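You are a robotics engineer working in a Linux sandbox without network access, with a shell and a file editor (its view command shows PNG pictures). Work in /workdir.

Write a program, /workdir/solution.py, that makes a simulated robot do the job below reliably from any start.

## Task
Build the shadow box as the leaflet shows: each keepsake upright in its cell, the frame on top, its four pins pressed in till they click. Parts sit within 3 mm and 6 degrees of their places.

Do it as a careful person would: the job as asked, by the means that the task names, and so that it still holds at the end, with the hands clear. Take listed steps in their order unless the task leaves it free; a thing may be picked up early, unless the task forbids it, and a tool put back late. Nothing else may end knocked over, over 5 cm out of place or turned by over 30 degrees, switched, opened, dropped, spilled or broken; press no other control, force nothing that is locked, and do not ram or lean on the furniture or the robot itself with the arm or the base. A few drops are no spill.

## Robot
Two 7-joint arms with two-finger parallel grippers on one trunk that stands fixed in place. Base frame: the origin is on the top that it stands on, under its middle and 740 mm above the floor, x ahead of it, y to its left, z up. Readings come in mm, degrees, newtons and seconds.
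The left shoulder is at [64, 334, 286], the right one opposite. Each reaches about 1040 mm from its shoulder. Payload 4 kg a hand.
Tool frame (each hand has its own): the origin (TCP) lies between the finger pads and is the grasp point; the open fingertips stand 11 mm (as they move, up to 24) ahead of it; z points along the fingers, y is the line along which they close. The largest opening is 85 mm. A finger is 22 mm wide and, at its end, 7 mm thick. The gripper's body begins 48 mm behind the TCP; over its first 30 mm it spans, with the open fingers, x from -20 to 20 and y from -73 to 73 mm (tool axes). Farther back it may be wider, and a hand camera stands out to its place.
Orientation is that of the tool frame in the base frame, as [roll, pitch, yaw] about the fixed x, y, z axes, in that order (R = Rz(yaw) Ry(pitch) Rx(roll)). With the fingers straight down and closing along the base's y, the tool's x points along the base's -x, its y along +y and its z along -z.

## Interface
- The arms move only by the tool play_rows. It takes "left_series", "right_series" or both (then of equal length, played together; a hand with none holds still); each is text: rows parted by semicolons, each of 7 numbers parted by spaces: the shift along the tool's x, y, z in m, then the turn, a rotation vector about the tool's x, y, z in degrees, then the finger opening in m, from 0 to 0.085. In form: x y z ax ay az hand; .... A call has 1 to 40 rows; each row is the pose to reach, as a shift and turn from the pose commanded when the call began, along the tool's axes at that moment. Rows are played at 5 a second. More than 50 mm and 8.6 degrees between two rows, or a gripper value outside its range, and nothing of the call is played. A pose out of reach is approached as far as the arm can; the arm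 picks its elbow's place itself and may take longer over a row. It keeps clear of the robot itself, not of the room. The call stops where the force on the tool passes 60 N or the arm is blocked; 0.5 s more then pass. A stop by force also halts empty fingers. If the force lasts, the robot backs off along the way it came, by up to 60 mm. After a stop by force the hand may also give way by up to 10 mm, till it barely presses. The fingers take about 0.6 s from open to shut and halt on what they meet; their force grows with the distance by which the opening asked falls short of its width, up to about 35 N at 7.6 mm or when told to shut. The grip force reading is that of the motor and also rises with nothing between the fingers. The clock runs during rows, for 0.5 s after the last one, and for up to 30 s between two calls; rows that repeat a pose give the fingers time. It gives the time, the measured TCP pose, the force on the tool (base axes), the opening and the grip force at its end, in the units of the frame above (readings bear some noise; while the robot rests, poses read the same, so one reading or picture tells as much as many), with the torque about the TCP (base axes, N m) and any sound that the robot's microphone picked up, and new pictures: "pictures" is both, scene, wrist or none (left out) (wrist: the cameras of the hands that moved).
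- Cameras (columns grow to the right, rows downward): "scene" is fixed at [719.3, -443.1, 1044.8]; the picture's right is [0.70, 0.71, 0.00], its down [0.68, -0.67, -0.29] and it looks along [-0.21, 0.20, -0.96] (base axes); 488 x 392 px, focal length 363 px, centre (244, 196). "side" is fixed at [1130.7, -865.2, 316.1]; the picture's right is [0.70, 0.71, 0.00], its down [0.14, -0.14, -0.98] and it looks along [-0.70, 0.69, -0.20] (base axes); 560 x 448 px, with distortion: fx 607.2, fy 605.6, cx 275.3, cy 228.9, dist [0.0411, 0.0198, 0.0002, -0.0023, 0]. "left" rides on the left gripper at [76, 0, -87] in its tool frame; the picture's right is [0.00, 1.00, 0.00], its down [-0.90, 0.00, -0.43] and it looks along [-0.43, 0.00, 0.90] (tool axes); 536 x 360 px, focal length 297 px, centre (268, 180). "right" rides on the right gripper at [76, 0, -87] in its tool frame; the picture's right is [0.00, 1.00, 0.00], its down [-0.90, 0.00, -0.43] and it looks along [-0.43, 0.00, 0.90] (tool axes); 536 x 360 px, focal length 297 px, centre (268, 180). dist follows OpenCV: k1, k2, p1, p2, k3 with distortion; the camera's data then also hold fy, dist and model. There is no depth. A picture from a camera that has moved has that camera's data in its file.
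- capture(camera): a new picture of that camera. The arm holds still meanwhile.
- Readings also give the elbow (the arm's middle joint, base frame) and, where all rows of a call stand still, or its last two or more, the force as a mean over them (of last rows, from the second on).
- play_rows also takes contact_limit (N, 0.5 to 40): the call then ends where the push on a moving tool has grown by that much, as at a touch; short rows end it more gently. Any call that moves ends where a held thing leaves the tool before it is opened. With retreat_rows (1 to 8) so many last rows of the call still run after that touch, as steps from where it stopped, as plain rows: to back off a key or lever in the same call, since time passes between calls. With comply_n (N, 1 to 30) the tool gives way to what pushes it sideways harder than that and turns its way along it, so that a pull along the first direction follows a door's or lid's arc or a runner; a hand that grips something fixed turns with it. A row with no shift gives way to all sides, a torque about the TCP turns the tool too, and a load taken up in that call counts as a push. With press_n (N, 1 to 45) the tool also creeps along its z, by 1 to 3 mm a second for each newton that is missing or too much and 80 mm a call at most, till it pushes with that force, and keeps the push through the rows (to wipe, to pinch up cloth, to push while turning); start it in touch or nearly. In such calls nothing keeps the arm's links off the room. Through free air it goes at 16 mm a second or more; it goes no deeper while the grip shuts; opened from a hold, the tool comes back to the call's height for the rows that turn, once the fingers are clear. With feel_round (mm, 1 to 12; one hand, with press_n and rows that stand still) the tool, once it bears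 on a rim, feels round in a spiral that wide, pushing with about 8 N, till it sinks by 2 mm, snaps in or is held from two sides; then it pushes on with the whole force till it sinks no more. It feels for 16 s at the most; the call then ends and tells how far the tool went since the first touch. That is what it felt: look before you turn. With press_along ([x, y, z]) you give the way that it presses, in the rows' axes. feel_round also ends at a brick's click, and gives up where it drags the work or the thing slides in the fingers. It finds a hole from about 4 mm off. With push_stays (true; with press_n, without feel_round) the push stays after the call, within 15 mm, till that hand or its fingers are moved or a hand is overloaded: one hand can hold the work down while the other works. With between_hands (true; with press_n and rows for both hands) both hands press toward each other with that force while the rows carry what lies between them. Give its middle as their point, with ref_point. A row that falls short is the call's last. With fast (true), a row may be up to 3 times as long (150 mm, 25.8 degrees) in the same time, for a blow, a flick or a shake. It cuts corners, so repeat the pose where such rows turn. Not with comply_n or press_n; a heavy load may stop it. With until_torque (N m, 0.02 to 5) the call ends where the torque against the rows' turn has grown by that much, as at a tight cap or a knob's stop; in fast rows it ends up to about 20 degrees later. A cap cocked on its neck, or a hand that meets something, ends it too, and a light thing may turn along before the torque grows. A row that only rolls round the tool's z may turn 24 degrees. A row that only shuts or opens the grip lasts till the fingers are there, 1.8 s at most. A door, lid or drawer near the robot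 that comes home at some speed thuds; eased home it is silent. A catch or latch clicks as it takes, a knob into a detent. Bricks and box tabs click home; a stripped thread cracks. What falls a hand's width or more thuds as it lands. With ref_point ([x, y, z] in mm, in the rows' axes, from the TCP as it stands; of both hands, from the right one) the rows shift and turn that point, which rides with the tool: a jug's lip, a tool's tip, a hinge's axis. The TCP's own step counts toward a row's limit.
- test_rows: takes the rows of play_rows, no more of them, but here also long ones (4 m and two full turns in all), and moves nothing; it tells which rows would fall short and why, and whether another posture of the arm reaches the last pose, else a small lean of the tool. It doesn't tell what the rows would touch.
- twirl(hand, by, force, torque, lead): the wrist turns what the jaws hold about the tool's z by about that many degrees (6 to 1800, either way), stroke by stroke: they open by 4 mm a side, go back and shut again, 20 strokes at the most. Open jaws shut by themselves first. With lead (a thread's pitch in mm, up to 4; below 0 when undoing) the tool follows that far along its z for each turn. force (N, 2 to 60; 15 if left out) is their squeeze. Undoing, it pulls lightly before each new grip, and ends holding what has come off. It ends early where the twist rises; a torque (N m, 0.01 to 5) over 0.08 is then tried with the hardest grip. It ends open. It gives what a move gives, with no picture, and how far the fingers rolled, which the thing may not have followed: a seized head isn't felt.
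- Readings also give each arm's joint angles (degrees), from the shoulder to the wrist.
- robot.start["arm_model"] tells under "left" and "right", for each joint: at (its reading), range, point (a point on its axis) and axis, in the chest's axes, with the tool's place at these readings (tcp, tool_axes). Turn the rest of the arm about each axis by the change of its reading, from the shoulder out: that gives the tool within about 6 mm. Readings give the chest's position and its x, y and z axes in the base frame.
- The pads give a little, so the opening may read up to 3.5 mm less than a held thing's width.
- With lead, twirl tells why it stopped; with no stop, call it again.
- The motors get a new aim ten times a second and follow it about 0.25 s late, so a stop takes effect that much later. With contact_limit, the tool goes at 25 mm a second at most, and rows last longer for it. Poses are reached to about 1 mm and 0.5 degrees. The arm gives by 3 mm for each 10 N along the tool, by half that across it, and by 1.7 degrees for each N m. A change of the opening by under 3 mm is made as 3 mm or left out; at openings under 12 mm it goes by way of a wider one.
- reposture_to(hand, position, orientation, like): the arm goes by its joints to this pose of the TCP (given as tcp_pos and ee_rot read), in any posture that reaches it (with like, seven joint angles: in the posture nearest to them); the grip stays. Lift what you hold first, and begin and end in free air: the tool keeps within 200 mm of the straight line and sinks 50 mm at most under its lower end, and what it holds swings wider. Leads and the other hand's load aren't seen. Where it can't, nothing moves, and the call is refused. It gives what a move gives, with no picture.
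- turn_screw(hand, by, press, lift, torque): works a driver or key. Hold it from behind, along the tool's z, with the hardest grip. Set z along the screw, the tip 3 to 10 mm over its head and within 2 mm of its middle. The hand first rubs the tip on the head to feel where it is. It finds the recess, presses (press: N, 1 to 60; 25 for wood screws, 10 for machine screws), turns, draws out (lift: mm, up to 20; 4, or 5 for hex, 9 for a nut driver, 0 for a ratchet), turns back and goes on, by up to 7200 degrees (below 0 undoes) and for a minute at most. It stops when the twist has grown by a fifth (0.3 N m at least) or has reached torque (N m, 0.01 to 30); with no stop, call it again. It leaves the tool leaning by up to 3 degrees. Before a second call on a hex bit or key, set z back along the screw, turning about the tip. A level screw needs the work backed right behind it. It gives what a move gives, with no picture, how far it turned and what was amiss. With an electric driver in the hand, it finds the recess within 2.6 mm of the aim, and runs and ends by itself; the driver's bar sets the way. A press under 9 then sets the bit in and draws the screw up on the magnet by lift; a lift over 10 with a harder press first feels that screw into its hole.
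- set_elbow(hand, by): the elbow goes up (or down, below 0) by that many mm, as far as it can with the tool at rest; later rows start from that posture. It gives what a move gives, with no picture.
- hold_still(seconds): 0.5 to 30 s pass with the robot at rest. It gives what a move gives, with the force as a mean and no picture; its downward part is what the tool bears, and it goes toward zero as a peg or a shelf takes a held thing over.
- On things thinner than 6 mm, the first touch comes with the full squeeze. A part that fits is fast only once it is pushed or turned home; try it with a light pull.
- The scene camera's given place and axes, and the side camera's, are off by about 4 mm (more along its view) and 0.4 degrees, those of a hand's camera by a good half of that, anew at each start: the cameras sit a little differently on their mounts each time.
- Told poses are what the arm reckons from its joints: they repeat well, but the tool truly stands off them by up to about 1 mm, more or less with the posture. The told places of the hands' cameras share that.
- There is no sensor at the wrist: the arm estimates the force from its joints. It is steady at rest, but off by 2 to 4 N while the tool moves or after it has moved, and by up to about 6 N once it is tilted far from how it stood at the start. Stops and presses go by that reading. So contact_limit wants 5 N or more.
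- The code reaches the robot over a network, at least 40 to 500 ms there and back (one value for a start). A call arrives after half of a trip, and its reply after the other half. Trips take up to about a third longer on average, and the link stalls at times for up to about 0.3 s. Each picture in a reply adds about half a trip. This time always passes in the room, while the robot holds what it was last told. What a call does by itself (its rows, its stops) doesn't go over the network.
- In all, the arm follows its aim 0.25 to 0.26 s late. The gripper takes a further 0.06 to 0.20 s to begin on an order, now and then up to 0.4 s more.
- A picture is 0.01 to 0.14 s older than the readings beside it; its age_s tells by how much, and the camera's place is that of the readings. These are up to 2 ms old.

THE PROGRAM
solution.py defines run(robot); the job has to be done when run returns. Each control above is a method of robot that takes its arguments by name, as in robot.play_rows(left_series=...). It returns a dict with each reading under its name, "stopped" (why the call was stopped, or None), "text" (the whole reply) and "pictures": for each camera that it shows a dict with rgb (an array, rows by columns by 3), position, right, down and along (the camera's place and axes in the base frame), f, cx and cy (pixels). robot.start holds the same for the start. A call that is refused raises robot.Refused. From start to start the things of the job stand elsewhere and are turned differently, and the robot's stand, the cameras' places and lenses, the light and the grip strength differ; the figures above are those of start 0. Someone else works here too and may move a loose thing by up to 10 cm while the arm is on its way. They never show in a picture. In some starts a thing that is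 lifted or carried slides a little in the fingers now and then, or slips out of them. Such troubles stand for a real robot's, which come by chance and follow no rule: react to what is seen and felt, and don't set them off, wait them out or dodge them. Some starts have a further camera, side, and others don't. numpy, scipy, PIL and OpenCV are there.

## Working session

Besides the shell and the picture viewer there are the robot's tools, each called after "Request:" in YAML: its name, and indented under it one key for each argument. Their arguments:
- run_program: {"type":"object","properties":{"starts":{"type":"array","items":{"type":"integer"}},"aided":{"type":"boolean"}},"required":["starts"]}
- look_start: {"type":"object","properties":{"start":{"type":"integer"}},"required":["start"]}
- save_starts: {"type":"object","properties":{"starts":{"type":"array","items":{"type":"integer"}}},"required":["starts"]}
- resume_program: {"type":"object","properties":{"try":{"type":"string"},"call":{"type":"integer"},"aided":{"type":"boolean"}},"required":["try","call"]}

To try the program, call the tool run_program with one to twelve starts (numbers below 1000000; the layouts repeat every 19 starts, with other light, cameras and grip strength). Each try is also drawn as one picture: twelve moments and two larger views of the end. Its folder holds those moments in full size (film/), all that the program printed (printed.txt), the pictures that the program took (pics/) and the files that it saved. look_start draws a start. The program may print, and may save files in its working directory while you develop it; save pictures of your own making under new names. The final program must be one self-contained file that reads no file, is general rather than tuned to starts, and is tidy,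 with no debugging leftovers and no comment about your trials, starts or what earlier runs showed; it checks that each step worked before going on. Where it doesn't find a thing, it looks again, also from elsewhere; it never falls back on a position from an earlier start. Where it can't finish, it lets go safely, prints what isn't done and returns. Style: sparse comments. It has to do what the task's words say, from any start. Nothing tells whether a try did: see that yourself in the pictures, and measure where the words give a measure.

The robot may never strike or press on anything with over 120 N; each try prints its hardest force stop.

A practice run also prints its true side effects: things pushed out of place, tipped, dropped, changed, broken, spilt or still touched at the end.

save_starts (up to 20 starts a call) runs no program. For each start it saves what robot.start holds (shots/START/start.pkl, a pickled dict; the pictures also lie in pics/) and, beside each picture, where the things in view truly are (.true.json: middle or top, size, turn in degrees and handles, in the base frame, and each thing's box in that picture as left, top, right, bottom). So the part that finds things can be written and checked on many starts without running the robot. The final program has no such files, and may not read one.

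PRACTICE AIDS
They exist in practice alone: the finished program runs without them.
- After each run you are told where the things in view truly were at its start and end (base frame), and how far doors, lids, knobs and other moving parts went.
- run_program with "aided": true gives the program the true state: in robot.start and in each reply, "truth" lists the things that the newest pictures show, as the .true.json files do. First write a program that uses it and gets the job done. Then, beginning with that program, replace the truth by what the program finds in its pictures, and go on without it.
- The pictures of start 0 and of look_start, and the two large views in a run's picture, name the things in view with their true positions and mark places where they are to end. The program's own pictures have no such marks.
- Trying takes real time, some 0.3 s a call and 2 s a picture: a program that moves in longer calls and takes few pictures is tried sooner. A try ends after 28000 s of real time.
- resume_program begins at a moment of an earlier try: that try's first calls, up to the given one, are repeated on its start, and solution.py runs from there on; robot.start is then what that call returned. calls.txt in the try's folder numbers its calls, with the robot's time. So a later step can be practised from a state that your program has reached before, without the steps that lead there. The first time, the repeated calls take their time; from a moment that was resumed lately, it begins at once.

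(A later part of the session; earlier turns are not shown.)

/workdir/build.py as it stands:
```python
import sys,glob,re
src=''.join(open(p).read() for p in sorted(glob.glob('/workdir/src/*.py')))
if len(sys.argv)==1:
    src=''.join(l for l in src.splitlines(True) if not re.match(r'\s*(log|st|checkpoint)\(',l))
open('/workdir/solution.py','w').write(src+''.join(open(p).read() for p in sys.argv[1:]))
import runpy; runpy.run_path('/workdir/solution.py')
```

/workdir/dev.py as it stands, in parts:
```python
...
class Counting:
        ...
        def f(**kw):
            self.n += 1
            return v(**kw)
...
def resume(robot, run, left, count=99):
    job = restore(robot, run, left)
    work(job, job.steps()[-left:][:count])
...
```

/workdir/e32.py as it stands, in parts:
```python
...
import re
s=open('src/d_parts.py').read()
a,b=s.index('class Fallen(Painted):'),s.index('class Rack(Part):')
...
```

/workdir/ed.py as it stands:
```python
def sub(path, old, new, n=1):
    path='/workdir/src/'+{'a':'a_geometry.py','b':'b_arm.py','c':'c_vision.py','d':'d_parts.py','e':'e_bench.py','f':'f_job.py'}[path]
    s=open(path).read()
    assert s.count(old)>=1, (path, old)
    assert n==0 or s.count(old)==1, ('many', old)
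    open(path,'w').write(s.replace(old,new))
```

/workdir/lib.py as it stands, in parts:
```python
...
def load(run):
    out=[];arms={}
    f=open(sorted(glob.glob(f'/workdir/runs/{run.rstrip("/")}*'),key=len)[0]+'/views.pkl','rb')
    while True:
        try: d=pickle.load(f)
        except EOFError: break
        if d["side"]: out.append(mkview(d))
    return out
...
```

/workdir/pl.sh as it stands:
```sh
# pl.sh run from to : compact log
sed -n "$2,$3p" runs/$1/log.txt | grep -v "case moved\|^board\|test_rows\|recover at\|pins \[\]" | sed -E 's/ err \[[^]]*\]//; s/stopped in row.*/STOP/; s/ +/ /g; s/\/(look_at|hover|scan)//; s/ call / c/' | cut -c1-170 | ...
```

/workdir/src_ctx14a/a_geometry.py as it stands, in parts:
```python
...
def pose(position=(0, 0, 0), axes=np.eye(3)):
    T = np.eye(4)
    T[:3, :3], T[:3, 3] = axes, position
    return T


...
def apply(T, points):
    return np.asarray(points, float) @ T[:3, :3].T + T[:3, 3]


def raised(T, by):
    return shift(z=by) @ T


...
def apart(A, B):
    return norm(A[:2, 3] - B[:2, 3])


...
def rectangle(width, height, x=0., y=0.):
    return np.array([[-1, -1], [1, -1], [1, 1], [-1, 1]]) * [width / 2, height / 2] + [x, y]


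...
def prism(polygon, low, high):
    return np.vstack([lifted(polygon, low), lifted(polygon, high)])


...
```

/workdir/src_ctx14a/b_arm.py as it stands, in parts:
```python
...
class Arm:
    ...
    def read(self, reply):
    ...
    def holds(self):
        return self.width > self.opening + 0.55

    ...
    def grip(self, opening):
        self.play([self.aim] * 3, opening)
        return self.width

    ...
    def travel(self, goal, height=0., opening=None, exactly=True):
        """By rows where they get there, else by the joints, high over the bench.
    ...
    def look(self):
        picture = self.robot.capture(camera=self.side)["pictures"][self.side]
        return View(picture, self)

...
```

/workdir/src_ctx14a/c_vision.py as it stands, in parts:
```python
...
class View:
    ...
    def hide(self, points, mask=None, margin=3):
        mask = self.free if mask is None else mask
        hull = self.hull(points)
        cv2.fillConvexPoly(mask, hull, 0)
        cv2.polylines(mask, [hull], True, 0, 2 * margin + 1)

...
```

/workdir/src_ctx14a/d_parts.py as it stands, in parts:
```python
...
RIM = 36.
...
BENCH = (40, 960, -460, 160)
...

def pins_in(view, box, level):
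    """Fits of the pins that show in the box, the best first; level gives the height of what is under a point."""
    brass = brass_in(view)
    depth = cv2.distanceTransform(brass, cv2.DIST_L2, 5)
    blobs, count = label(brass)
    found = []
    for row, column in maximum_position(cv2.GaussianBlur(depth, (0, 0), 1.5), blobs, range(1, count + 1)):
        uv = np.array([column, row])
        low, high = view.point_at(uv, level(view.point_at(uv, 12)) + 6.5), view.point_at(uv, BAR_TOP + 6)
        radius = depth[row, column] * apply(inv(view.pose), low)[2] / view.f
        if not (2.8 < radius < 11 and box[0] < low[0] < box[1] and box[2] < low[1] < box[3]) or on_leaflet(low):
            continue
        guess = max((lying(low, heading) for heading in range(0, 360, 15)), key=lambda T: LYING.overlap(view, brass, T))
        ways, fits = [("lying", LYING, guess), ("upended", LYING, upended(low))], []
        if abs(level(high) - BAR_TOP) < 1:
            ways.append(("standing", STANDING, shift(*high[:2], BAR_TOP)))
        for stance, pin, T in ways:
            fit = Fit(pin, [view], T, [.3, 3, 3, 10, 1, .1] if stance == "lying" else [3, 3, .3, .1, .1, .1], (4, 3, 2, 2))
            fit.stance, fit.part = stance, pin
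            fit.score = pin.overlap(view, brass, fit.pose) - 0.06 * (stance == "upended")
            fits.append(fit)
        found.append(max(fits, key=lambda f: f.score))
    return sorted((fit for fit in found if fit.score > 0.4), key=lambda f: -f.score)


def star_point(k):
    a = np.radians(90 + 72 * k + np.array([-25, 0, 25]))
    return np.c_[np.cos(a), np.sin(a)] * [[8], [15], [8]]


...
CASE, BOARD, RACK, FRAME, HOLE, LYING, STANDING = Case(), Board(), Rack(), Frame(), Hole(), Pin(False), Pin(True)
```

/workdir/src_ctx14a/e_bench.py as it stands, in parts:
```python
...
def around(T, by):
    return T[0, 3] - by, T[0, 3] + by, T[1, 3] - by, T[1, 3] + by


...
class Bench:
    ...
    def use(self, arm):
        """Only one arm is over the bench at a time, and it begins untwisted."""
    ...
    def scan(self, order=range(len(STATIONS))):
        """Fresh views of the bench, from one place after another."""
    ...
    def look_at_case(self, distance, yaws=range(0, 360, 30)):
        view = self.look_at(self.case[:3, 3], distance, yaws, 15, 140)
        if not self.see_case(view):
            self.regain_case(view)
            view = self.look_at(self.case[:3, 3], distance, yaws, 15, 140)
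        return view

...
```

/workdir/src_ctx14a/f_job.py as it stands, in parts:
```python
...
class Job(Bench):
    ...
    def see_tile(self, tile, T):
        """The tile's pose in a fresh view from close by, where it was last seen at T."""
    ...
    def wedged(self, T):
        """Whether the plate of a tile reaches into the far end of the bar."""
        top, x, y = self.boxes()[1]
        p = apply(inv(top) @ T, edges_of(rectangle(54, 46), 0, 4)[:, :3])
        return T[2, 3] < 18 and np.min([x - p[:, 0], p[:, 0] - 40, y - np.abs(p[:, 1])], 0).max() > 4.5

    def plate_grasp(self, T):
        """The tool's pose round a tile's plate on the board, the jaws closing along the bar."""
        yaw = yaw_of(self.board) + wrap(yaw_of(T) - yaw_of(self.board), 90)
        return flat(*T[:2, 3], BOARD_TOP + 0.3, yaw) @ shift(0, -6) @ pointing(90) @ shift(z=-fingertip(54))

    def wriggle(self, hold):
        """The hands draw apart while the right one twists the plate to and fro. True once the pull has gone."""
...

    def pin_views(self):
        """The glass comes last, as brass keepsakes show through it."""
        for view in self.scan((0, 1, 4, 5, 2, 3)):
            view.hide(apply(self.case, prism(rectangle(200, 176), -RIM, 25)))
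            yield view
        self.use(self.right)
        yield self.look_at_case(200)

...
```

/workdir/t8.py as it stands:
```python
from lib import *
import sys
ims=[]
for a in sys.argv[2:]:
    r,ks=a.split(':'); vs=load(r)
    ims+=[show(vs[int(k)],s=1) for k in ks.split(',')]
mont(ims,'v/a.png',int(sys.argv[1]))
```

```bash
cd /workdir; sed -n 1,263p src/c_vision.py
```

```text
# ---------------------------------------------------------------- pictures

def camera_pose(picture):
    u, _, vt = np.linalg.svd(np.c_[picture["right"], picture["down"], picture["along"]])
    return pose(picture["position"], u @ vt)


def gripper_blocks(opening):
    """Convex blocks round the fingers, in the tool frame."""
    tip, gap = fingertip(opening), opening / 2
    blocks = []
    for s in (1, -1):
        blocks.append(prism(rectangle(24, 9, 0, s * (gap + 3.5)), tip - 39, tip + 0.5))
        blocks.append(np.vstack([lifted(rectangle(17, 12, 0, s * (gap + 7)), tip - 17),
                                 lifted(rectangle(30, 26, 0, s * (gap + 15)), tip - 45)]))
        blocks.append(np.vstack([lifted(rectangle(41, 18, 0, s * (gap + 6)), tip - 38),
                                 lifted(rectangle(41, 70, 0, s * 40), -62)]))
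    return blocks


class View:
    def __init__(self, picture, arm):
        self.rgb = picture["rgb"].astype(np.float32)
        self.f = picture["f"]
        self.centre = np.array([picture["cx"], picture["cy"]]) - 0.5
        self.told = camera_pose(picture)
        self.arm = arm
        self.free = np.zeros(self.rgb.shape[:2], np.uint8)
        self.free[3:-3, 3:-3] = 1
        self.tool = self.told @ inv(arm.mount)
        for block in gripper_blocks(arm.width):
            self.hide(apply(self.tool, block))

    @property
    def pose(self):
        return self.told @ self.arm.correction

    @property
    def gain(self):
        return self.arm.gain

    def colours(self, points):
        """Balanced colours at the points, and which of them are in sight."""
        uv = self.project(points)[None]
        return sample(self.rgb, uv)[0] * self.gain, sample(self.free, uv, cv2.INTER_NEAREST)[0] > 0

    def project(self, points):
        p = apply(inv(self.pose), points)
        return self.centre + self.f * p[..., :2] / np.maximum(p[..., 2:], 1)

    def point_at(self, uv, z):
        """Where the ray through a pixel meets the level z."""
        eye, ray = self.pose[:3, 3], self.pose[:3, :3] @ np.r_[(uv - self.centre) / self.f, 1]
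        return eye + ray * (z - eye[2]) / min(ray[2], -0.05)

    def hull(self, points):
        return cv2.convexHull(np.round(self.project(points)).clip(-9999, 9999).astype(np.int32))

    def hide(self, points, mask=None, margin=3):
        mask = self.free if mask is None else mask
        hull = self.hull(points)
        cv2.fillConvexPoly(mask, hull, 0)
        cv2.polylines(mask, [hull], True, 0, 2 * margin + 1)

    def overhead(self, image, grid, z):
        """The image as it would lie on the level z, and where it is known."""
        uv = self.project(np.dstack([grid, np.full(grid.shape[:2], z)]))
        return sample(image, uv), sample(self.free, uv, cv2.INTER_NEAREST) > 0


def sample(image, uv, how=cv2.INTER_LINEAR):
    if not uv.size:
        return np.zeros(uv.shape[:2] + image.shape[2:], image.dtype)
    uv = uv.astype(np.float32)
    return cv2.remap(image, uv[..., 0], uv[..., 1], how)


def alike(rgb, colour, spread=1.):
    """1 for the same colour, falling toward 0 sooner with hue than with brightness."""
    d = np.log(np.maximum(rgb, 0) + 12) - np.log(np.float32(colour) + 12)
    level = d.mean(-1, keepdims=True)
    return np.exp(-(((d - level) ** 2).sum(-1) / 0.15 ** 2 + level[..., 0] ** 2 / 0.45 ** 2) / (2 * spread ** 2))


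def inside(polygon, spacing=1., margin=0.7):
    grid = np.array(list(product(np.arange(-30, 30.1, spacing), repeat=2)))
    return grid[[cv2.pointPolygonTest(np.float32(polygon), tuple(p), True) > margin for p in grid]]


def edges_of(polygon, z, spacing, outward=1, margin=0.):
    """Rows of point, tangent and outward normal along the sides of an anticlockwise polygon."""
    rows = []
    for a, b in zip(polygon, np.roll(polygon, -1, 0)):
        length, (tx, ty) = norm(b - a), unit(b - a)
        n = max(1, int((length - 2 * margin) / spacing))
        for s in margin + (np.arange(n) + 0.5) / n * (length - 2 * margin):
            rows.append([a[0] + tx * s, a[1] + ty * s, z, tx, ty, 0, outward * ty, -outward * tx, 0])
    return np.array(rows)


def facing(edges, eye):
    """Whether the upright face below each edge shows from the eye."""
    return ((eye - edges[:, :3]) * edges[:, 6:]).sum(1) > 0


def sighted(points, block, eye):
    """The points as an eye that looks at the block sees them, in mm at the block's distance."""
    ahead = block.mean(0) - eye
    right = unit(np.cross(ahead, [0.3, 0.9, 0.1]))
    p = (points - eye) @ np.c_[right, np.cross(unit(ahead), right), unit(ahead)]
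    return np.float32(norm(ahead) * p[:, :2] / np.maximum(p[:, 2:], 1))


def beside(edges, block, eye):
    """Those edges that do not overlap the block as the eye sees them."""
    hull = cv2.convexHull(sighted(block, block, eye))
    return edges[[cv2.pointPolygonTest(hull, p.tolist(), True) < -0.8 for p in sighted(edges[:, :3], block, eye)]]


def silhouette(block, eye, spacing=2.5):
    """The outline of a convex block as the eye sees it, in rows like those of edges_of."""
    corners = block[cv2.convexHull(sighted(block, block, eye), returnPoints=False)[:, 0]]
    rows = []
    for a, b in zip(corners, np.roll(corners, -1, 0)):
        normal = unit(np.cross(b - a, a - eye))
        normal *= np.sign(normal @ (a - block.mean(0)))
        n = int(norm(np.cross(b - a, unit(a - eye))) / spacing + 0.7)
        n = max(n, 3) if n else 0
        rows += [[*(a + (b - a) * (k + 1) / (n + 1)), *unit(b - a), *normal] for k in range(n)]
    return np.reshape(rows, (-1, 9))


class Marks:
    """Where one picture shows the edges of a part, searched across each edge near pose T."""

    def __init__(self, view, part, T, reach):
        self.view = view
        edges = part.outline(apply(inv(T), view.pose[:3, 3]), reach)
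        free = view.free.copy()
        for block in part.blocks:
            view.hide(apply(T, block), free, 2)
        uv = view.project(apply(T, edges[:, :3]))
        along, outward = (view.project(apply(T, edges[:, :3] + 0.1 * edges[:, k:k + 3])) - uv for k in (3, 6))
        along = unit(along)
        across = along[:, ::-1] * [1, -1]
        across *= np.sign((across * outward).sum(1))[:, None]
        ends = uv[:, None] + across[:, None] * np.array([-1, 0, 1])[:, None] * min(reach, 3)
        seen = sample(free, ends, cv2.INTER_NEAREST).all(1)
        self.points, uv, along, self.across = edges[seen, :3], uv[seen], along[seen], across[seen]
        self.uv, self.strength = uv, np.zeros(len(uv))
        if not len(uv):
            return
        offsets = np.arange(-reach - 2.5, reach + 1.01, 0.25)
        line = uv[:, None] + offsets[:, None] * self.across[:, None]
        profile = sum(sample(view.rgb, line + s * along[:, None], cv2.INTER_CUBIC) for s in (-1, 0, 1)) / 3
        profile *= view.gain
        drop, offsets = part.edge(profile[:, :-12], profile[:, 6:-6], profile[:, 12:]), offsets[9:-3]
        drop *= sample(free, line, cv2.INTER_NEAREST)[:, 9:-3]
        best = (drop * (1 - 0.3 * (offsets / reach) ** 2))[:, 1:-1].argmax(1) + 1
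        a, b, c = (drop[np.arange(len(uv)), best + k] for k in (-1, 0, 1))
        found = offsets[best] + 0.25 * np.clip((a - c) / np.minimum(2 * (a - 2 * b + c), -1e-6), -1, 1)
        self.uv = uv + found[:, None] * self.across
        self.strength = np.clip(b / part.contrast - 0.5, 0, 1)

    def errors(self, T):
        """Misfit in pixels, and its slopes for a step of the part and for a step of the camera."""
        M = inv(self.view.pose) @ T
        p = apply(M, self.points)
        error = ((self.view.project(apply(T, self.points)) - self.uv) * self.across).sum(1)
        slope = np.c_[self.across, -(self.across * p[:, :2]).sum(1) / p[:, 2]] * self.view.f / p[:, 2:]
        own = slope @ M[:3, :3]
        return (error, np.c_[own, np.radians(np.cross(self.points, own))],
                -np.c_[slope, np.radians(np.cross(p, slope))])


PIXEL_NOISE = 0.5


def robust(error, strength, reach):
    return strength / (1 + (error / (0.25 * reach)) ** 2) / PIXEL_NOISE ** 2


class Fit:
    """Pose of a part that best matches its edges in the views; slack is how far each axis may give."""

    def __init__(self, part, views, guess, slack, reaches=(8, 4, 2, 2)):
        T, stiffness = guess, np.diag(1 / np.square(slack))
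        for reach in reaches:
            marks = [Marks(view, part, T, reach) for view in views]
            strength = np.concatenate([m.strength for m in marks])
            for _ in range(4):
                error, J = (np.concatenate(x) for x in zip(*(m.errors(T)[:2] for m in marks)))
                weighted = J.T * robust(error, strength, reach)
                H = weighted @ J + stiffness
                T = T @ step(np.linalg.solve(H, stiffness @ between(T, guess) - weighted @ error))
        self.pose, self.marks = T, marks
        self.points = np.concatenate([m.points for m in marks])
        self.matched = strength * (np.abs(error) < 0.8)
        self.count = self.matched.sum()
        self.share = self.count / max(len(error), 1)
        self.doubt = np.sqrt(np.diag(inv(H)))

    def share_where(self, chosen):
        return self.matched[chosen].sum() / max(chosen.sum(), 3)


def calibrate(arm, part, views, T):
    """Finds how the hand camera really sits, from views of one part that stands level."""
    slack = np.r_[20, 20, 0.5, 0.02, 0.02, 5, 3, 3, 3, 0.4, 0.4, 0.4, [0.3, 0.3, 0.3, 0.04, 0.04, 0.04] * len(views)]
    stiffness, guess = np.diag(1 / slack ** 2), T
    for reach in (8, 4, 2, 2):
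        marks = [Marks(view, part, T, reach) for view in views]
        for _ in range(4):
            H, g = stiffness.copy(), np.zeros(len(slack))
            g[:12] = stiffness[:12, :12] @ np.r_[between(T, guess), between(arm.correction, np.eye(4))]
            for k, m in enumerate(marks):
                error, of_part, of_camera = m.errors(T)
                J = np.zeros((len(error), len(slack)))
                J[:, :6], J[:, 6:12], J[:, 12 + 6 * k:18 + 6 * k] = of_part, of_camera, of_camera
                weighted = J.T * robust(error, m.strength, reach)
                H += weighted @ J
                g -= weighted @ error
            d = np.linalg.solve(H, g)
            T, arm.correction = T @ step(d[:6]), arm.correction @ step(d[6:12])
    return T


def area_grid(box, size):
    x0, x1, y0, y1 = box
    return np.dstack(np.meshgrid(np.arange(x0, x1, size), np.arange(y0, y1, size)))


def search(part, views, box, z, size, yaws, keep=3):
    """Level poses in the box at which the part's outline lies best on edges of its tone."""
    grid = area_grid(box, size)
    edges = part.outline(np.array([0, 0, 1e4]), 8)
    total, known = np.zeros(grid.shape, np.float32), np.zeros(grid.shape[:2], np.float32)
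    for view in views:
        tone, seen = view.overhead(part.tone(view.rgb * view.gain), grid, z)
        tone = cv2.GaussianBlur(tone, (0, 0), 0.8)
        slope = np.dstack([cv2.Sobel(tone, cv2.CV_32F, *d, scale=0.25) for d in ((1, 0), (0, 1))])
        seen = cv2.erode(seen.astype(np.uint8), np.ones((3, 3)))
        total += slope / (norm(slope, axis=2, keepdims=True) + part.contrast) * seen[..., None]
        known += seen
    total /= np.maximum(known, 1)[..., None]
    half = int(norm(edges[:, :2], axis=1).max() / size) + 2
    best, best_yaw = np.full(known.shape, -1.), np.zeros(known.shape)
    for yaw in yaws:
        R = turn(z=yaw)
        column, row = (np.round(apply(R, edges[:, :3])[:, :2] / size).astype(int) + half).T
        kernel = np.zeros((2 * half + 1, 2 * half + 1, 2), np.float32)
        np.add.at(kernel, (row, column), -apply(R, edges[:, 6:])[:, :2] / len(edges))
        score = sum(cv2.filter2D(total[..., k], -1, kernel[..., k], borderType=cv2.BORDER_CONSTANT) for k in (0, 1))
        best_yaw[score > best] = yaw
        best = np.maximum(best, score)
    found = []
    for _ in range(keep):
        row, column = np.unravel_index(best.argmax(), best.shape)
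        found.append(flat(*grid[row, column], z, best_yaw[row, column]))
        cv2.circle(best, (int(column), int(row)), int(12 / size), -1, -1)
    return found
```

```bash
cd /workdir; cat > t42.py <<'EOF'
from lib import *
import sys,inspect
src=open('src/d_parts.py').read()
i=src.index('def pins_in'); j=src.index('def star_point')
exec(src[i:j].replace('fit.score > 0.4','fit.score > 0.1'))
for r in sys.argv[1:]:
  for d in sorted(glob.glob(f'runs/{r}*')):
    try: st_=pickle.load(open(d+'/cp_4.pkl','rb'))[1]
    except Exception: continue
    job=Job.__new__(Job); job.__dict__.update(st_); job.top=FRAME
    vs=load(d[5:]); out=[]
    n=0
    for v in vs:
        if 'pin_views' in v.name and n<6:
            n+=1
            v.hide(apply(job.case, prism(rectangle(200, 176), -RIM, 25)))
            fs=pins_in(v,BENCH,job.footing)
            out.append(v.name.split()[0]+v.arm.side[0]+':'+str(sum(f.score>0.4 for f in fs))+' '+' '.join(f"({f.pose[0,3]:.0f},{f.pose[1,3]:.0f}){f.score:.2f}" for f in fs if f.score<=0.4))
    print(d[5:],' | '.join(out))
EOF
python3 t42.py 090 088 085
```

```text
090_start103 68r:4 (384,70)0.26 (447,59)0.25 | 88r:0  | 89r:0  | 90l:0 (157,9)0.36 | 91l:0 (154,11)0.34 | 92r:0 
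090_start104 70r:2 (107,-154)0.30 (459,72)0.28 | 81r:0 (110,-148)0.32 | 82r:0 (189,56)0.35 (458,71)0.31 | 83l:2 
090_start106 72r:3  | 89r:0  | 90r:1 
090_start107 75r:3  | 92r:0  | 93r:0  | 94l:1 
090_start108 66r:4 (456,56)0.29 (396,58)0.26 (400,58)0.25 | 84r:0  | 85r:1 
090_start109 78r:4 (453,61)0.19
090_start110 71r:3 (424,65)0.25 (419,66)0.18 | 88r:0 (425,70)0.31 | 89r:0 (425,67)0.32 | 90l:1 
090_start112 90r:3 (407,61)0.35 (414,62)0.26 (444,65)0.13 | 106r:1 (403,69)0.25 (422,58)0.19 | 108r:1 (467,66)0.26
090_start113 68r:4 (537,69)0.38 (463,63)0.34 | 89r:2 (466,56)0.26 (529,51)0.18 (470,55)0.17
090_start114 70r:3 (335,117)0.22 (386,58)0.19 | 87r:1  | 89r:1 (322,108)0.13
090_start115 76r:4 
088_start100 75r:2 (347,-10)0.39 (485,60)0.38 (134,-34)0.35 | 86r:0 (347,-10)0.39 (134,-34)0.29 (487,62)0.28 | 87r:1 (485,61)0.38 | 92r:0 (134,-33)0.34 (479,65)0.22 | 93r:0 (484,66)0.35 | 94l:1 
088_start101 65r:4 (509,69)0.28 | 78r:1 (188,-66)0.34 (506,68)0.21 | 89r:0 (190,-68)0.35 (511,69)0.26 | 90r:0 (510,69)0.25 | 91l:1 
088_start102 70r:2 (305,43)0.35 (159,-178)0.35 | 81r:0 (304,42)0.36 (158,-179)0.34 | 82r:0 (304,40)0.36 | 83l:2 
088_start104 96r:2 (107,-154)0.31 (459,72)0.29 | 107r:0 (108,-154)0.36 (458,70)0.33 | 108r:0 (192,58)0.32 (458,70)0.30 | 109l:2 
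088_start105 73r:5 (434,62)0.28
088_start106 112r:3  | 129r:0  | 130r:1 
088_start96 82r:3  | 95r:0  | 96r:0  | 97l:1 
088_start97 86r:2 (107,-178)0.35 (120,-228)0.35 (400,58)0.26 | 93r:1 (108,-178)0.38 (400,57)0.31 (109,-229)0.30 | 98r:0 (114,-179)0.39 (109,-230)0.36 (400,56)0.26 | 99r:0 (400,57)0.27 | 100l:3 (561,47)0.36 (560,47)0.33 (391,31)0.32 (317,142)0.27 (617,62)0.19 | 110r:0 (121,-229)0.33 (400,57)0.33
088_start98 75r:4  | 88r:2  | 91r:2 
088_start99 84r:4 (438,67)0.32 | 100r:2 (438,67)0.27 (432,66)0.25
085_start84 66r:4  | 86r:0  | 87r:0  | 88l:1 
085_start85 65r:3 (457,70)0.39 | 84r:0 (458,72)0.39 | 85r:2 
085_start86 92r:4 (498,68)0.28
085_start87 95r:3 (324,82)0.11 | 112r:0  | 113r:0  | 114l:2 
085_start88 93r:3  | 106r:1  | 113r:0  | 114r:0  | 115l:2  | 118l:1 
085_start89 75r:3 (457,68)0.34 | 92r:0 (456,68)0.35 | 93r:0 (241,-7)0.39 (457,69)0.29 | 94l:1 
085_start90 79r:4 (383,65)0.11
085_start91 67r:4  | 82r:2 
085_start92 73r:3  | 90r:0  | 91r:1 
085_start94 69r:5  | 84r:3 
085_start95 75r:3  | 92r:0 (384,73)0.30 | 93r:1 
```

```bash
cd /workdir; cat > e39.py <<'EOF'
from ed import sub
sub('d', '''def pins_in(view, box, level):
    """Fits of the pins that show in the box, the best first; level gives the height of what is under a point."""''',
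'''def pins_in(view, box, level, least):
    """Fits in the box that score at least so much, the best first; level gives the height of what is under a point."""''')
sub('d', 'fit.score > 0.4), key=lambda f: -f.score)', 'fit.score > least), key=lambda f: -f.score)')
sub('f', '''        """The glass comes last, as brass keepsakes show through it."""
        for view in self.scan((0, 1, 4, 5, 2, 3)):
            view.hide(apply(self.case, prism(rectangle(200, 176), -RIM, 25)))
            yield view
        self.use(self.right)
        yield self.look_at_case(200)
''', '''        """Views, each with the score that earns a close look. The glass comes last, as brass keepsakes show through it."""
        for view in self.scan((0, 1, 4, 5, 2, 3)):
            view.hide(apply(self.case, prism(rectangle(200, 176), -RIM, 25)))
            yield view, 0.4
        yield from product(list(self.views.values()), [0.15])
        self.use(self.right)
        yield self.look_at_case(200), 0.4
''')
sub('f', '''                view = next(views, None)
''', '''                view, least = next(views, (None, 0))
''')
sub('f', '''                self.loose = [fit for fit in pins_in(view, BENCH, self.footing) if all(apart(fit.pose, T) > 12 for T in self.false)]
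''', '''                found = pins_in(view, BENCH, self.footing, least)
                self.loose = [fit for fit in found if all(apart(fit.pose, T) > 12 for T in self.false)]
''')
sub('f', '''        found = pins_in(view, around(fit.pose, 30), self.footing)
''', '''        found = pins_in(view, around(fit.pose, 30), self.footing, 0.7 if fit.pose[2, 3] > RIM else 0.55)
''')
sub('f', '''        return min((f for f in found if f.score > 0.55), key=lambda f: apart(f.pose, fit.pose), default=None), view''',
'''        return min(found, key=lambda f: apart(f.pose, fit.pose), default=None), view''')
sub('f', '''                freed = right.grip(40) > 44 and self.wriggle(hold)''', '''                freed = right.grip(51.5) > 52.2 and self.wriggle(hold)''')
sub('f', '''                return right.width > 44''', '''                return right.holds()''')
EOF
python3 e39.py
cat > exp.py <<'EOF'

def run(robot):
    resume(robot, '090_start111', 13, 1)
EOF
python3 build.py dev.py exp.py; grep -n "cp 13" runs/090_start111/log.txt;  grep -n "cp 13" runs/085_start92/log.txt; grep -h "close \[" runs/0[89]*/log.txt | grep -o "'standing'[^)]*)" | awk '{print $NF}' | sort | uniq -c | head -30
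```

```text
137:    cp 13 call 192
114:    cp 13 call 165
      2 0.87)
      1 0.88)
      1 0.89)
      2 0.9)
      3 0.91)
      7 0.92)
      3 0.93)
      1 0.94)
      1 0.95)
```

Request:
resume_program:
  try: "090_start111"
  call: 192

```text
start 111: the program ran to its end; ended at 614 s after 155 calls; force stops 0; side effects: none; picture: runs/091_start111/film.png
truly, at the start (base frame, mm): keepsake case middle [563.0, -182.0, 18.0], turned -2.0 degrees; lighthouse tile middle [298.0, -205.0, 19.0], turned -3.0 degrees; star tile middle [402.0, -76.0, 19.0], turned 19.0 degrees; boat tile middle [192.0, -304.0, 18.0], turned -64.0 degrees; compass tile middle [266.0, -115.0, 17.0], turned -31.0 degrees; heart tile middle [383.0, -282.0, 18.0], turned 2.0 degrees; bottle tile middle [310.0, 5.0, 10.0], turned -103.0 degrees; house tile middle [310.0, -307.0, 18.0], turned 93.0 degrees; photo tile middle [407.0, -205.0, 17.0], turned -176.0 degrees; spool tile middle [213.0, -205.0, 20.0], turned 0.0 degrees; long divider middle [792.0, -318.0, 17.0], turned 0.0 degrees; short divider middle [792.0, -252.0, 17.0], turned 0.0 degrees; long divider middle [792.0, -285.0, 17.0], turned 0.0 degrees; short divider middle [792.0, -219.0, 17.0], turned 0.0 degrees; glazed frame middle [793.0, -108.0, 20.0], turned 0.0 degrees; corner pin middle [168.0, -72.0, 9.0], turned 176.0 degrees
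truly, at the end (base frame, mm): keepsake case middle [564.0, -182.0, 18.0], turned -2.0 degrees; lighthouse tile middle [508.0, -128.0, 17.0], turned -2.0 degrees; star tile middle [566.0, -132.0, 15.0], turned -2.0 degrees; boat tile middle [204.0, -302.0, 18.0], turned -63.0 degrees; compass tile middle [276.0, -111.0, 17.0], turned -31.0 degrees; heart tile middle [395.0, -279.0, 18.0], turned 2.0 degrees; bottle tile middle [309.0, 11.0, 10.0], turned -97.0 degrees; house tile middle [321.0, -304.0, 18.0], turned 94.0 degrees; photo tile middle [421.0, -198.0, 17.0], turned -173.0 degrees; spool tile middle [223.0, -203.0, 20.0], turned 0.0 degrees; long divider middle [564.0, -208.0, 19.0], turned -2.0 degrees; short divider middle [594.0, -183.0, 19.0], turned 88.0 degrees; long divider middle [565.0, -157.0, 19.0], turned -2.0 degrees; short divider middle [535.0, -181.0, 19.0], turned 88.0 degrees; glazed frame middle [793.0, -108.0, 20.0], turned 0.0 degrees; corner pin middle [166.0, -76.0, 9.0], turned -147.0 degrees
the star: it is wedged in the bar
The shadow box is built.
```

```bash
cd /workdir; ./pl.sh 091_start111 1 140; grep -n -A45 "cp 13" runs/085_start92/log.txt | cut -c1-150 | sed -E 's/ err \[[^]]*\]//'
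```

```text
STEP the star 357.20
 located None 0
 #0 look_at_case r c194 located [400.7 -73.7 8.9 18.6 1.7] 0.83
 #1 work_loose r c198 #2 see_tile r c201 seen [403.5 -76. 12. 19. 8.4] 0.90
 pull 16.6 at [405.6 -81.1 27.7] F [-16.2 -0.7 6.9] w 53.60 
 #3 see_tile r c218 seen [406.4 -74.2 14.1 21.4 14.8] 0.83
 pull 17.9 at [408.4 -79.1 27.5] F [-18.1 -2.1 7.1] w 53.60 
 #4 see_tile r c229 seen [408.5 -73.7 12.9 28.2 14.5] 0.86
 pull 14.6 at [411.7 -78.7 27.3] F [-14.3 -5.1 8.4] w 53.90 
 pull 25.4 at [413.8 -77.8 26.9] F [-24.5 -1.4 6.3] w 55.70 
 #5 see_tile r c241 seen [414. -75.4 11.9 42. 9.2] 0.92
 pull 11.4 at [420.3 -79.7 27.5] F [-11.4 -2.3 1.6] w 55.70 
 pull 12.0 at [429.1 -79.9 27.7] F [-11.1 -2.9 4.5] w 56.80 
 #6 see_tile r c253 seen [436.5 -62.3 8.8 71.1 13.5] 0.81
 pull 1.9 at [443.2 -68.1 46.3] F [-1.8 0.3 1. ] w 51.90 
 #7 see_tile r c263 seen [445.7 -55. -3.6 75.1 11.2] 0.61
 #8 see_tile r c272 seen [446.7 -58.8 5.5 76.4 9.8] 0.75
 #9 see_tile r c281 seen [446.6 -58.6 5.2 77.1 9.7] 0.71
 #10 see_tile r c290 seen [446.9 -58.2 5.8 77.6 10.3] 0.78
 #11 see_tile r c299 seen [447.4 -58.3 6. 78.4 10.7] 0.74
 #12 see_tile r c308 seen [447.6 -57.4 4.8 79. 9.5] 0.75
SETBACK the star it is wedged in the bar 
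STEP the star 563.60
 located None 0
 #13 look_at_case r c318 located [ 393.3 -278.8 9. 1.9 0.2] 0.01
 #14 locate r c322 located [447.6 -59.2 7.8 76.7 1.8] 0.56
 plan right 1.02 0.00 28.50
 #15 see_tile r c325 seen [446.4 -58.9 6.8 78.9 7.5] 0.85
 plan right 1.02 0.00 28.50
 #16 see_tile r c328 seen [446.5 -59. 6.8 79.1 7.8] 0.85
 gripped at [447.5 -58. 37.5] F [-1.1 -0.8 -0.8] w 28.10 
 #17 set_tile r c338 in hand [ 0.23 1.19 -0.37 2. -0.21 0.08] 1.00 39.00 28.10
 entered at [ 566. -128.8 58.5] F [ 0.3 -0.6 -1.8] w 28.10 
 down 10, short by -0.4 at [ 565.7 -128.5 49.4] F [-0.8 1. 0.6] w 28.10 
 #18 inspect r c345 rests [-0. 0. 0. 0. 0. 0.] 0.86
 cp 0 c345
114:    cp 13 call 165
115-STEP the star 290.00
116-  located [400.  -77.    8.   17.7   1.5] 0.73
117-    #33 work_loose/scan r call 169
118-board [ 298.2 -175.2    7.9    0.     0. ] 0.79 115.16
119-    #34 see_tile r call 172
120-  seen [401.2 -76.5  12.5  18.9   7.8] 0.90
121-   pull 11.7 at [404.7 -81.4  28.5] F [-14.9   2.9  10.7] w 54.10  
122-   pull 24.9 at [405.6 -80.3  28.1] F [-25.1   3.   12.3] w 54.10  
123-   pull 16.2 at [411.1 -83.3  27.8] F [-16.2  -1.4  10.6] w 54.40  
124-    #35 see_tile r call 190
125-  seen [405.8 -73.9  14.7  23.6  17. ] 0.77
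126-   pull 13.6 at [408.9 -78.6  28.1] F [-16.2   1.3   2.3] w 54.10  
127-   pull 25.6 at [409.2 -77.   26.9] F [-26.7   3.3  10.2] w 54.10  
128-   pull 17.3 at [415.6 -80.1  27.5] F [-15.9  -0.5   9.2] w 54.10  
129-    #36 see_tile r call 202
130-  seen [410.8 -74.3  14.   28.9  13.3] 0.87
131-   pull 13.0 at [414.3 -77.3  27.7] F [-14.9   0.4   5.9] w 54.40  
132-   pull 25.3 at [414.7 -76.3  27.3] F [-26.1   2.7   9.1] w 54.40  
133-   pull 24.9 at [416.8 -77.   27.1] F [-25.    0.4   4.3] w 54.40  
134-    #37 see_tile r call 214
135-  seen [416.5 -86.5  10.   26.    1.4] 0.89
136-SETBACK the star it slipped out of the fingers 
137-   recover at [421.5 -90.3  33.7] F [-0.2  0.5  3. ] w 39.60 stopped in row 1 (right hand): the held thing left the 
138-STEP the star 399.40
139-  located None 0
140-    #38 look_at_case/look_at r call 228
141-  case moved [ 0.32 -1.21 -0.09 -0.02] 1.00 194.00 [0.05 0.05 0.03]
142-  located [415.2 -88.1   8.3  22.    0.7] 0.73
143-  plan right 1.02 0.00 28.50
144-    #39 see_tile r call 231
145-  seen [415.7 -87.4   9.8  21.4   0.7] 0.77
146-   gripped at [414.6 -84.6  40.5] F [-1.3  0.3 -0.2] w 28.40  
147-    #40 set_tile/hover r call 240
148-  in hand [-0.02  0.51  0.05  0.52  0.34  0.6 ] 1.00 40.00 28.40
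149-  case moved [-0.05  0.9  -0.01  0.05] 1.00 98.00 [0.07 0.08 0.04]
150-   entered at [ 560.1 -125.2   57.5] F [-1.   0.9  0.8] w 28.40  
151-   down 10, short by -0.2 at [ 559.4 -125.    49.6] F [0.8 0.  1.4] w 28.40  
152-    #41 inspect/look_at r call 247
153-  case moved [ 1.75  3.13 -0.55 -0.77] 1.00 118.00 [0.07 0.04 0.03]
154-  rests [ 0.  0.  0. -0.  0. -0.] 0.87
155-    cp 12 call 247
156-STEP the boat 431.20
157-  located None 0
158-    #42 look_at_case/look_at r call 249
159-  case moved [-0.23 -0.39  0.49 -0.03] 1.00 183.00 [0.06 0.05 0.03]
```

```bash
cd /workdir; cat > e40.py <<'EOF'
from ed import sub
sub('f', '''                right.travel(raised(self.plate_grasp(T), 45), 0, 70)
                T = self.see_tile(tile, T)
        finally:''', '''                right.travel(raised(self.plate_grasp(T), 45), 0, 70)
                T = self.see_tile(tile, T)
                if not self.wedged(T):
                    return
        finally:''')
EOF
python3 e40.py
cat > exp.py <<'EOF'

def run(robot):
    resume(robot, '085_start92', 13, 1)
EOF
python3 build.py dev.py exp.py
```

```text
(no output)
```

Request:
resume_program:
  try: "085_start92"
  call: 165

```text
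start 92: the program ran to its end; ended at 437 s after 97 calls; force stops 0; side effects: none; picture: runs/092_start92/film.png
truly, at the start (base frame, mm): keepsake case middle [563.0, -182.0, 18.0], turned -2.0 degrees; lighthouse tile middle [298.0, -205.0, 19.0], turned -3.0 degrees; star tile middle [402.0, -76.0, 19.0], turned 19.0 degrees; boat tile middle [192.0, -304.0, 18.0], turned -64.0 degrees; compass tile middle [266.0, -115.0, 17.0], turned -31.0 degrees; heart tile middle [383.0, -282.0, 18.0], turned 2.0 degrees; bottle tile middle [310.0, 5.0, 10.0], turned -103.0 degrees; house tile middle [310.0, -307.0, 18.0], turned 93.0 degrees; photo tile middle [407.0, -205.0, 17.0], turned -176.0 degrees; spool tile middle [213.0, -205.0, 20.0], turned 0.0 degrees; long divider middle [792.0, -318.0, 17.0], turned 0.0 degrees; short divider middle [792.0, -252.0, 17.0], turned 0.0 degrees; long divider middle [792.0, -285.0, 17.0], turned 0.0 degrees; short divider middle [792.0, -219.0, 17.0], turned 0.0 degrees; glazed frame middle [793.0, -108.0, 20.0], turned 0.0 degrees; corner pin middle [168.0, -72.0, 9.0], turned 176.0 degrees
truly, at the end (base frame, mm): keepsake case middle [557.0, -177.0, 18.0], turned -2.0 degrees; lighthouse tile middle [500.0, -125.0, 17.0], turned -2.0 degrees; star tile middle [560.0, -126.0, 15.0], turned -2.0 degrees; boat tile middle [193.0, -305.0, 18.0], turned -64.0 degrees; compass tile middle [267.0, -115.0, 17.0], turned -30.0 degrees; heart tile middle [386.0, -281.0, 18.0], turned 3.0 degrees; bottle tile middle [310.0, 5.0, 10.0], turned -103.0 degrees; house tile middle [312.0, -307.0, 18.0], turned 94.0 degrees; photo tile middle [409.0, -204.0, 17.0], turned -175.0 degrees; spool tile middle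 [214.0, -206.0, 20.0], turned 0.0 degrees; long divider middle [556.0, -202.0, 19.0], turned -2.0 degrees; short divider middle [587.0, -178.0, 19.0], turned 88.0 degrees; long divider middle [558.0, -152.0, 19.0], turned -2.0 degrees; short divider middle [528.0, -176.0, 19.0], turned 88.0 degrees; glazed frame middle [793.0, -110.0, 20.0], turned 0.0 degrees; corner pin middle [168.0, -74.0, 9.0], turned -144.0 degrees
The shadow box is built.
```

```bash
cd /workdir; ./pl.sh 092_start92 1 140; for s in 104:160:185 109:285:300 112:255:275 113:400:425; do IFS=: read a b c <<< $s; echo == $a; ./pl.sh 090_start$a $b $c; done
```

```text
STEP the star 290.10
 located None 0
 #0 look_at_case r c167 located [399.1 -74.7 8.6 18.9 2.5] 0.83
 #1 work_loose r c171 #2 see_tile r c174 seen [402.3 -76. 12.1 18.9 7.2] 0.91
 pull 11.5 at [405.2 -81.3 27.4] F [-12.9 2.3 6.7] w 53.60 
 #3 see_tile r c191 seen [403.7 -76.8 12.9 19.9 9.3] 0.88
 pull 12.2 at [407.1 -82. 27.5] F [-13.2 0.5 8.3] w 53.60 
 #4 see_tile r c202 seen [404.8 -75.4 14.4 23.7 16.1] 0.80
 pull 11.5 at [408.3 -80.7 27.7] F [-12.9 0.9 5.1] w 53.60 
 #5 see_tile r c213 seen [405.9 -76.3 14.1 28.4 12.6] 0.71
 pull 13.9 at [409.9 -81.7 27.6] F [-14.5 -0.1 8.3] w 54.10 
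 #6 see_tile r c224 seen [406.6 -77.3 14.3 30.5 10.7] 0.80
 #7 see_tile r c233 seen [411.7 -89.1 9.9 13.9 0.8] 0.88
 located None 0
 #8 look_at_case r c241 located [410.7 -89.7 8.7 15.3 0.6] 0.87
 plan right 1.02 0.00 28.50
 #9 see_tile r c244 seen [412. -89.4 10.3 13.5 0.9] 0.80
 gripped at [411. -86.1 40.7] F [-0.2 1.6 1.7] w 28.40 
 #10 set_tile r c253 in hand [-0.14 -0.17 -0.13 1.04 0.48 0.1 ] 1.00 41.00 28.40
 entered at [ 558.7 -123.5 58.5] F [-0.7 -0.1 2.8] w 28.40 
 down 10, short by 0.2 at [ 559.4 -123.3 50.3] F [-1.3 0.8 0.3] w 28.40 
 #11 inspect r c260 rests [ 0. 0. 0. -0. 0. 0.] 0.90
 cp 0 c260
== 104
 #42 bring_near r c240 relay 4.20 3.57 [[333.0, -106.0, 8.0], [265.0, -192.0, 8.0], [269.0, -242.0, 8.0], [235.0, -220.0, 8.0]]
 plan left 4.20 1.25 31
 #43 see_tile l c246 seen [ 146.5 -338.6 12.2 -0.6 3.2] 0.32
SETBACK the compass it is no longer where it was 
STEP the compass 447.10
 located None 0
 #44 look_at_case r c253 located [ 556.8 -125.3 42.6 0.1 1.3] 0.30
 #45 locate r c256 located [ 107.8 -100.9 8.7 164.7 0.4] 0.52
 plan left 2.32 0.00 26
 #46 see_tile l c262 seen [ 109.5 -102. 7.4 163.6 9.9] 0.82
 plan left 3.90 1.25 31
 #47 see_tile l c266 seen [ 108.9 -102.4 7.1 163.4 10.2] 0.73
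 gripped at [ 107.4 -105.3 34. ] F [ 0.2 -0.4 -0.4] w 30.80 
 #48 set_tile l c274 in hand [-2.25 0.7 2.24 -1.08 4.3 -0.78] 0.79 24.56 30.80
== 109
 cp 5 c410
STEP the frame 778.10
 #70 find_frame r c417frame [745.6 -88.6 27.3 7.2 0. ] 0.87
 #71 find_frame r c419frame [745.6 -88.6 27.1 7.3 0.1] 0.86
 plan right 0.92 0 16
 #72 take_frame r c422SETBACK the frame it is no longer where it was 
STEP the frame 806.80
 #73 find_frame r c427frame [ 735.7 -117.4 27.4 7.8 0. ] 0.86
 #74 find_frame r c429frame [ 735.5 -117.6 27. 7.9 0. ] 0.85
 plan right 0.92 0 16
== 112
 entered at [ 518. -254.1 63.7] F [-1.7 0.3 13.7] w 23.90 
 #68 set_tile r c362 in hand [ 0.06 -0.01 0.23 -0.38 0.28 0.13] 1.00 36.00 23.90
 entered at [ 518.7 -256.2 63.4] F [-3. 2.4 11.8] w 23.90 
SETBACK the photo it does not go into its cell 
STEP the photo 663.80
 located None 0
 #69 look_at_case r c371 located [ 336.5 -196.2 9.4 -1.8 2. ] 0.92
 plan right 3.04 1.25 38
 #70 see_tile r c375 seen [ 338.2 -195.8 10.1 -2. 0.8] 0.82
 gripped at [ 337.9 -191.6 39. ] F [0.1 2.3 0.1] w 38.00 
 #71 set_tile r c381 in hand [ 0.77 0.29 0.49 -0.22 0.21 -0.38] 1.00 35.00 38.00
 entered at [ 508.9 -256.7 56.4] F [ 0.2 0.7 -0.6] w 38.00 
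== 113
 pressed 3.7 at [ 601.4 -306.7 87.6] F [-2.1 1.3 21.4] w 0.00 
 pressed -1.1 at [ 601.2 -306.9 82.8] F [-3.9 0. 21.2] w 0.00 ['heard: snap']
 cp 1 c607
STEP a pin 1208.20
 plan left 18.04 1.33 13
 #87 look_at_pin l c613 close [('lying', 107.7, -198.5, 6.5, 177, 0.82)]
 plan left 6.35 0.75 13.00
 elbow left [ 63.5 51.9 -35.9 86.2 33.1 52.8 73.4]
 #88 take_pin l c618 two views [ 1.34 -0.04 0.62 0.48 -0.36 -0. ] 0.84
 in the way at [ 111.1 -198.5 31.3] F [ 0.7 -0.7 -0.2] w 17.60 STOP
SETBACK a pin something is in the way of the fingers 
STEP a pin 1240.50
 #89 pin_views r c629pins [('lying', 110.0, -199.0, 6.0, 175, 0.67), ('lying', 528.0, 67.0, 7.0, -175, 0.43)]
 plan left 7.39 1.50 13.00
 #90 look_at_pin l c635 close [('lying', 108.1, -198.6, 6.4, 177, 0.84)]
 plan left 6.26 0.75 13.00
 #91 take_pin l c639 two views [-0.36 0.03 0. -0.2 -2.91 -0. ] 0.75
 gripped at [ 110.4 -199.1 24.1] F [ 0.9 -1. 0.9] w 12.80 
 laid at [ 303.6 -214.9 33.1] F [ 0.2 -2.1 0.9] w 12.80 
```

```bash
cd /workdir; sed -n 236,262p runs/090_start112/log.txt | cut -c1-170; rm -f v/a.png; python3 t8.py 3 090_start112:63,64,65,68,71,72
```

```text
  seen [ 336.8 -195.8   10.6   -2.1    2.4] 0.97
   gripped at [ 339.2 -196.    41.3] err [-0.4  0.2  0.1  0.  -0.1  0.1] F [-0.6  2.3  0.8] w 23.90  
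    #63 set_tile/hover r call 340
  in hand [ 1.58  0.74 -0.25  0.6   2.43  0.24] 1.00 36.00 23.90
  case moved [ 8.88 -1.01 -0.5   0.11] 0.73 64.76 [0.46 0.05 0.06]
    #64 set_tile/hover r call 342
  in hand [-0.04  0.04  0.33  0.09  1.18 -0.13] 1.00 36.00 23.90
  case moved [ 0.36 -0.23 -0.17  0.  ] 0.77 67.51 [0.39 0.05 0.06]
   entered at [ 515.4 -243.8   64.5] err [ 0.3 -1.2 -6.8  0.4  0.8 -0.1] F [-1.8  0.8 13.4] w 23.90  
    #65 set_tile/hover r call 347
  in hand [-0.04  0.15  0.1  -0.87  0.35 -0.32] 1.00 36.00 23.90
  case moved [ 1.98 -3.28  0.04  0.07] 0.76 66.35 [0.46 0.05 0.06]
   entered at [ 517.  -246.7   64.3] err [ 0.2 -2.3 -6.6  0.2  0.2  0. ] F [-2.7  3.5 13. ] w 23.90  
    #66 set_tile/hover r call 352
  in hand [-0.02 -0.15  0.19  0.36  0.93  0.28] 1.00 36.00 23.90
  case moved [ 0.18 -3.12  0.11 -0.13] 0.77 67.41 [0.43 0.05 0.06]
   entered at [ 517.3 -250.4   64. ] err [ 1.  -1.4 -6.5  0.4  0.5 -0.1] F [-0.9  1.8 11.1] w 23.90  
    #67 set_tile/hover r call 357
  in hand [-0.05  0.05  0.09 -0.12  0.47 -0.19] 1.00 36.00 23.90
  case moved [ 1.16 -3.18 -0.45 -0.05] 0.78 68.20 [0.39 0.05 0.06]
   entered at [ 518.  -254.1   63.7] err [ 0.9 -1.  -6.7  0.3  0.4 -0.1] F [-1.7  0.3 13.7] w 23.90  
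    #68 set_tile/hover r call 362
  in hand [ 0.06 -0.01  0.23 -0.38  0.28  0.13] 1.00 36.00 23.90
  case moved [ 1.47 -2.88  0.34  0.21] 0.77 65.10 [0.45 0.05 0.06]
   entered at [ 518.7 -256.2   63.4] err [ 0.3 -2.  -6.2  0.2  0.5  0.1] F [-3.   2.4 11.8] w 23.90  
SETBACK the photo it does not go into its cell 
   recover at [ 518.3 -258.2   79.6] err [ 0.3  0.  -0.4 -0.   0.1  0.1] F [-0.4  1.2  0.3] w 23.90  
```

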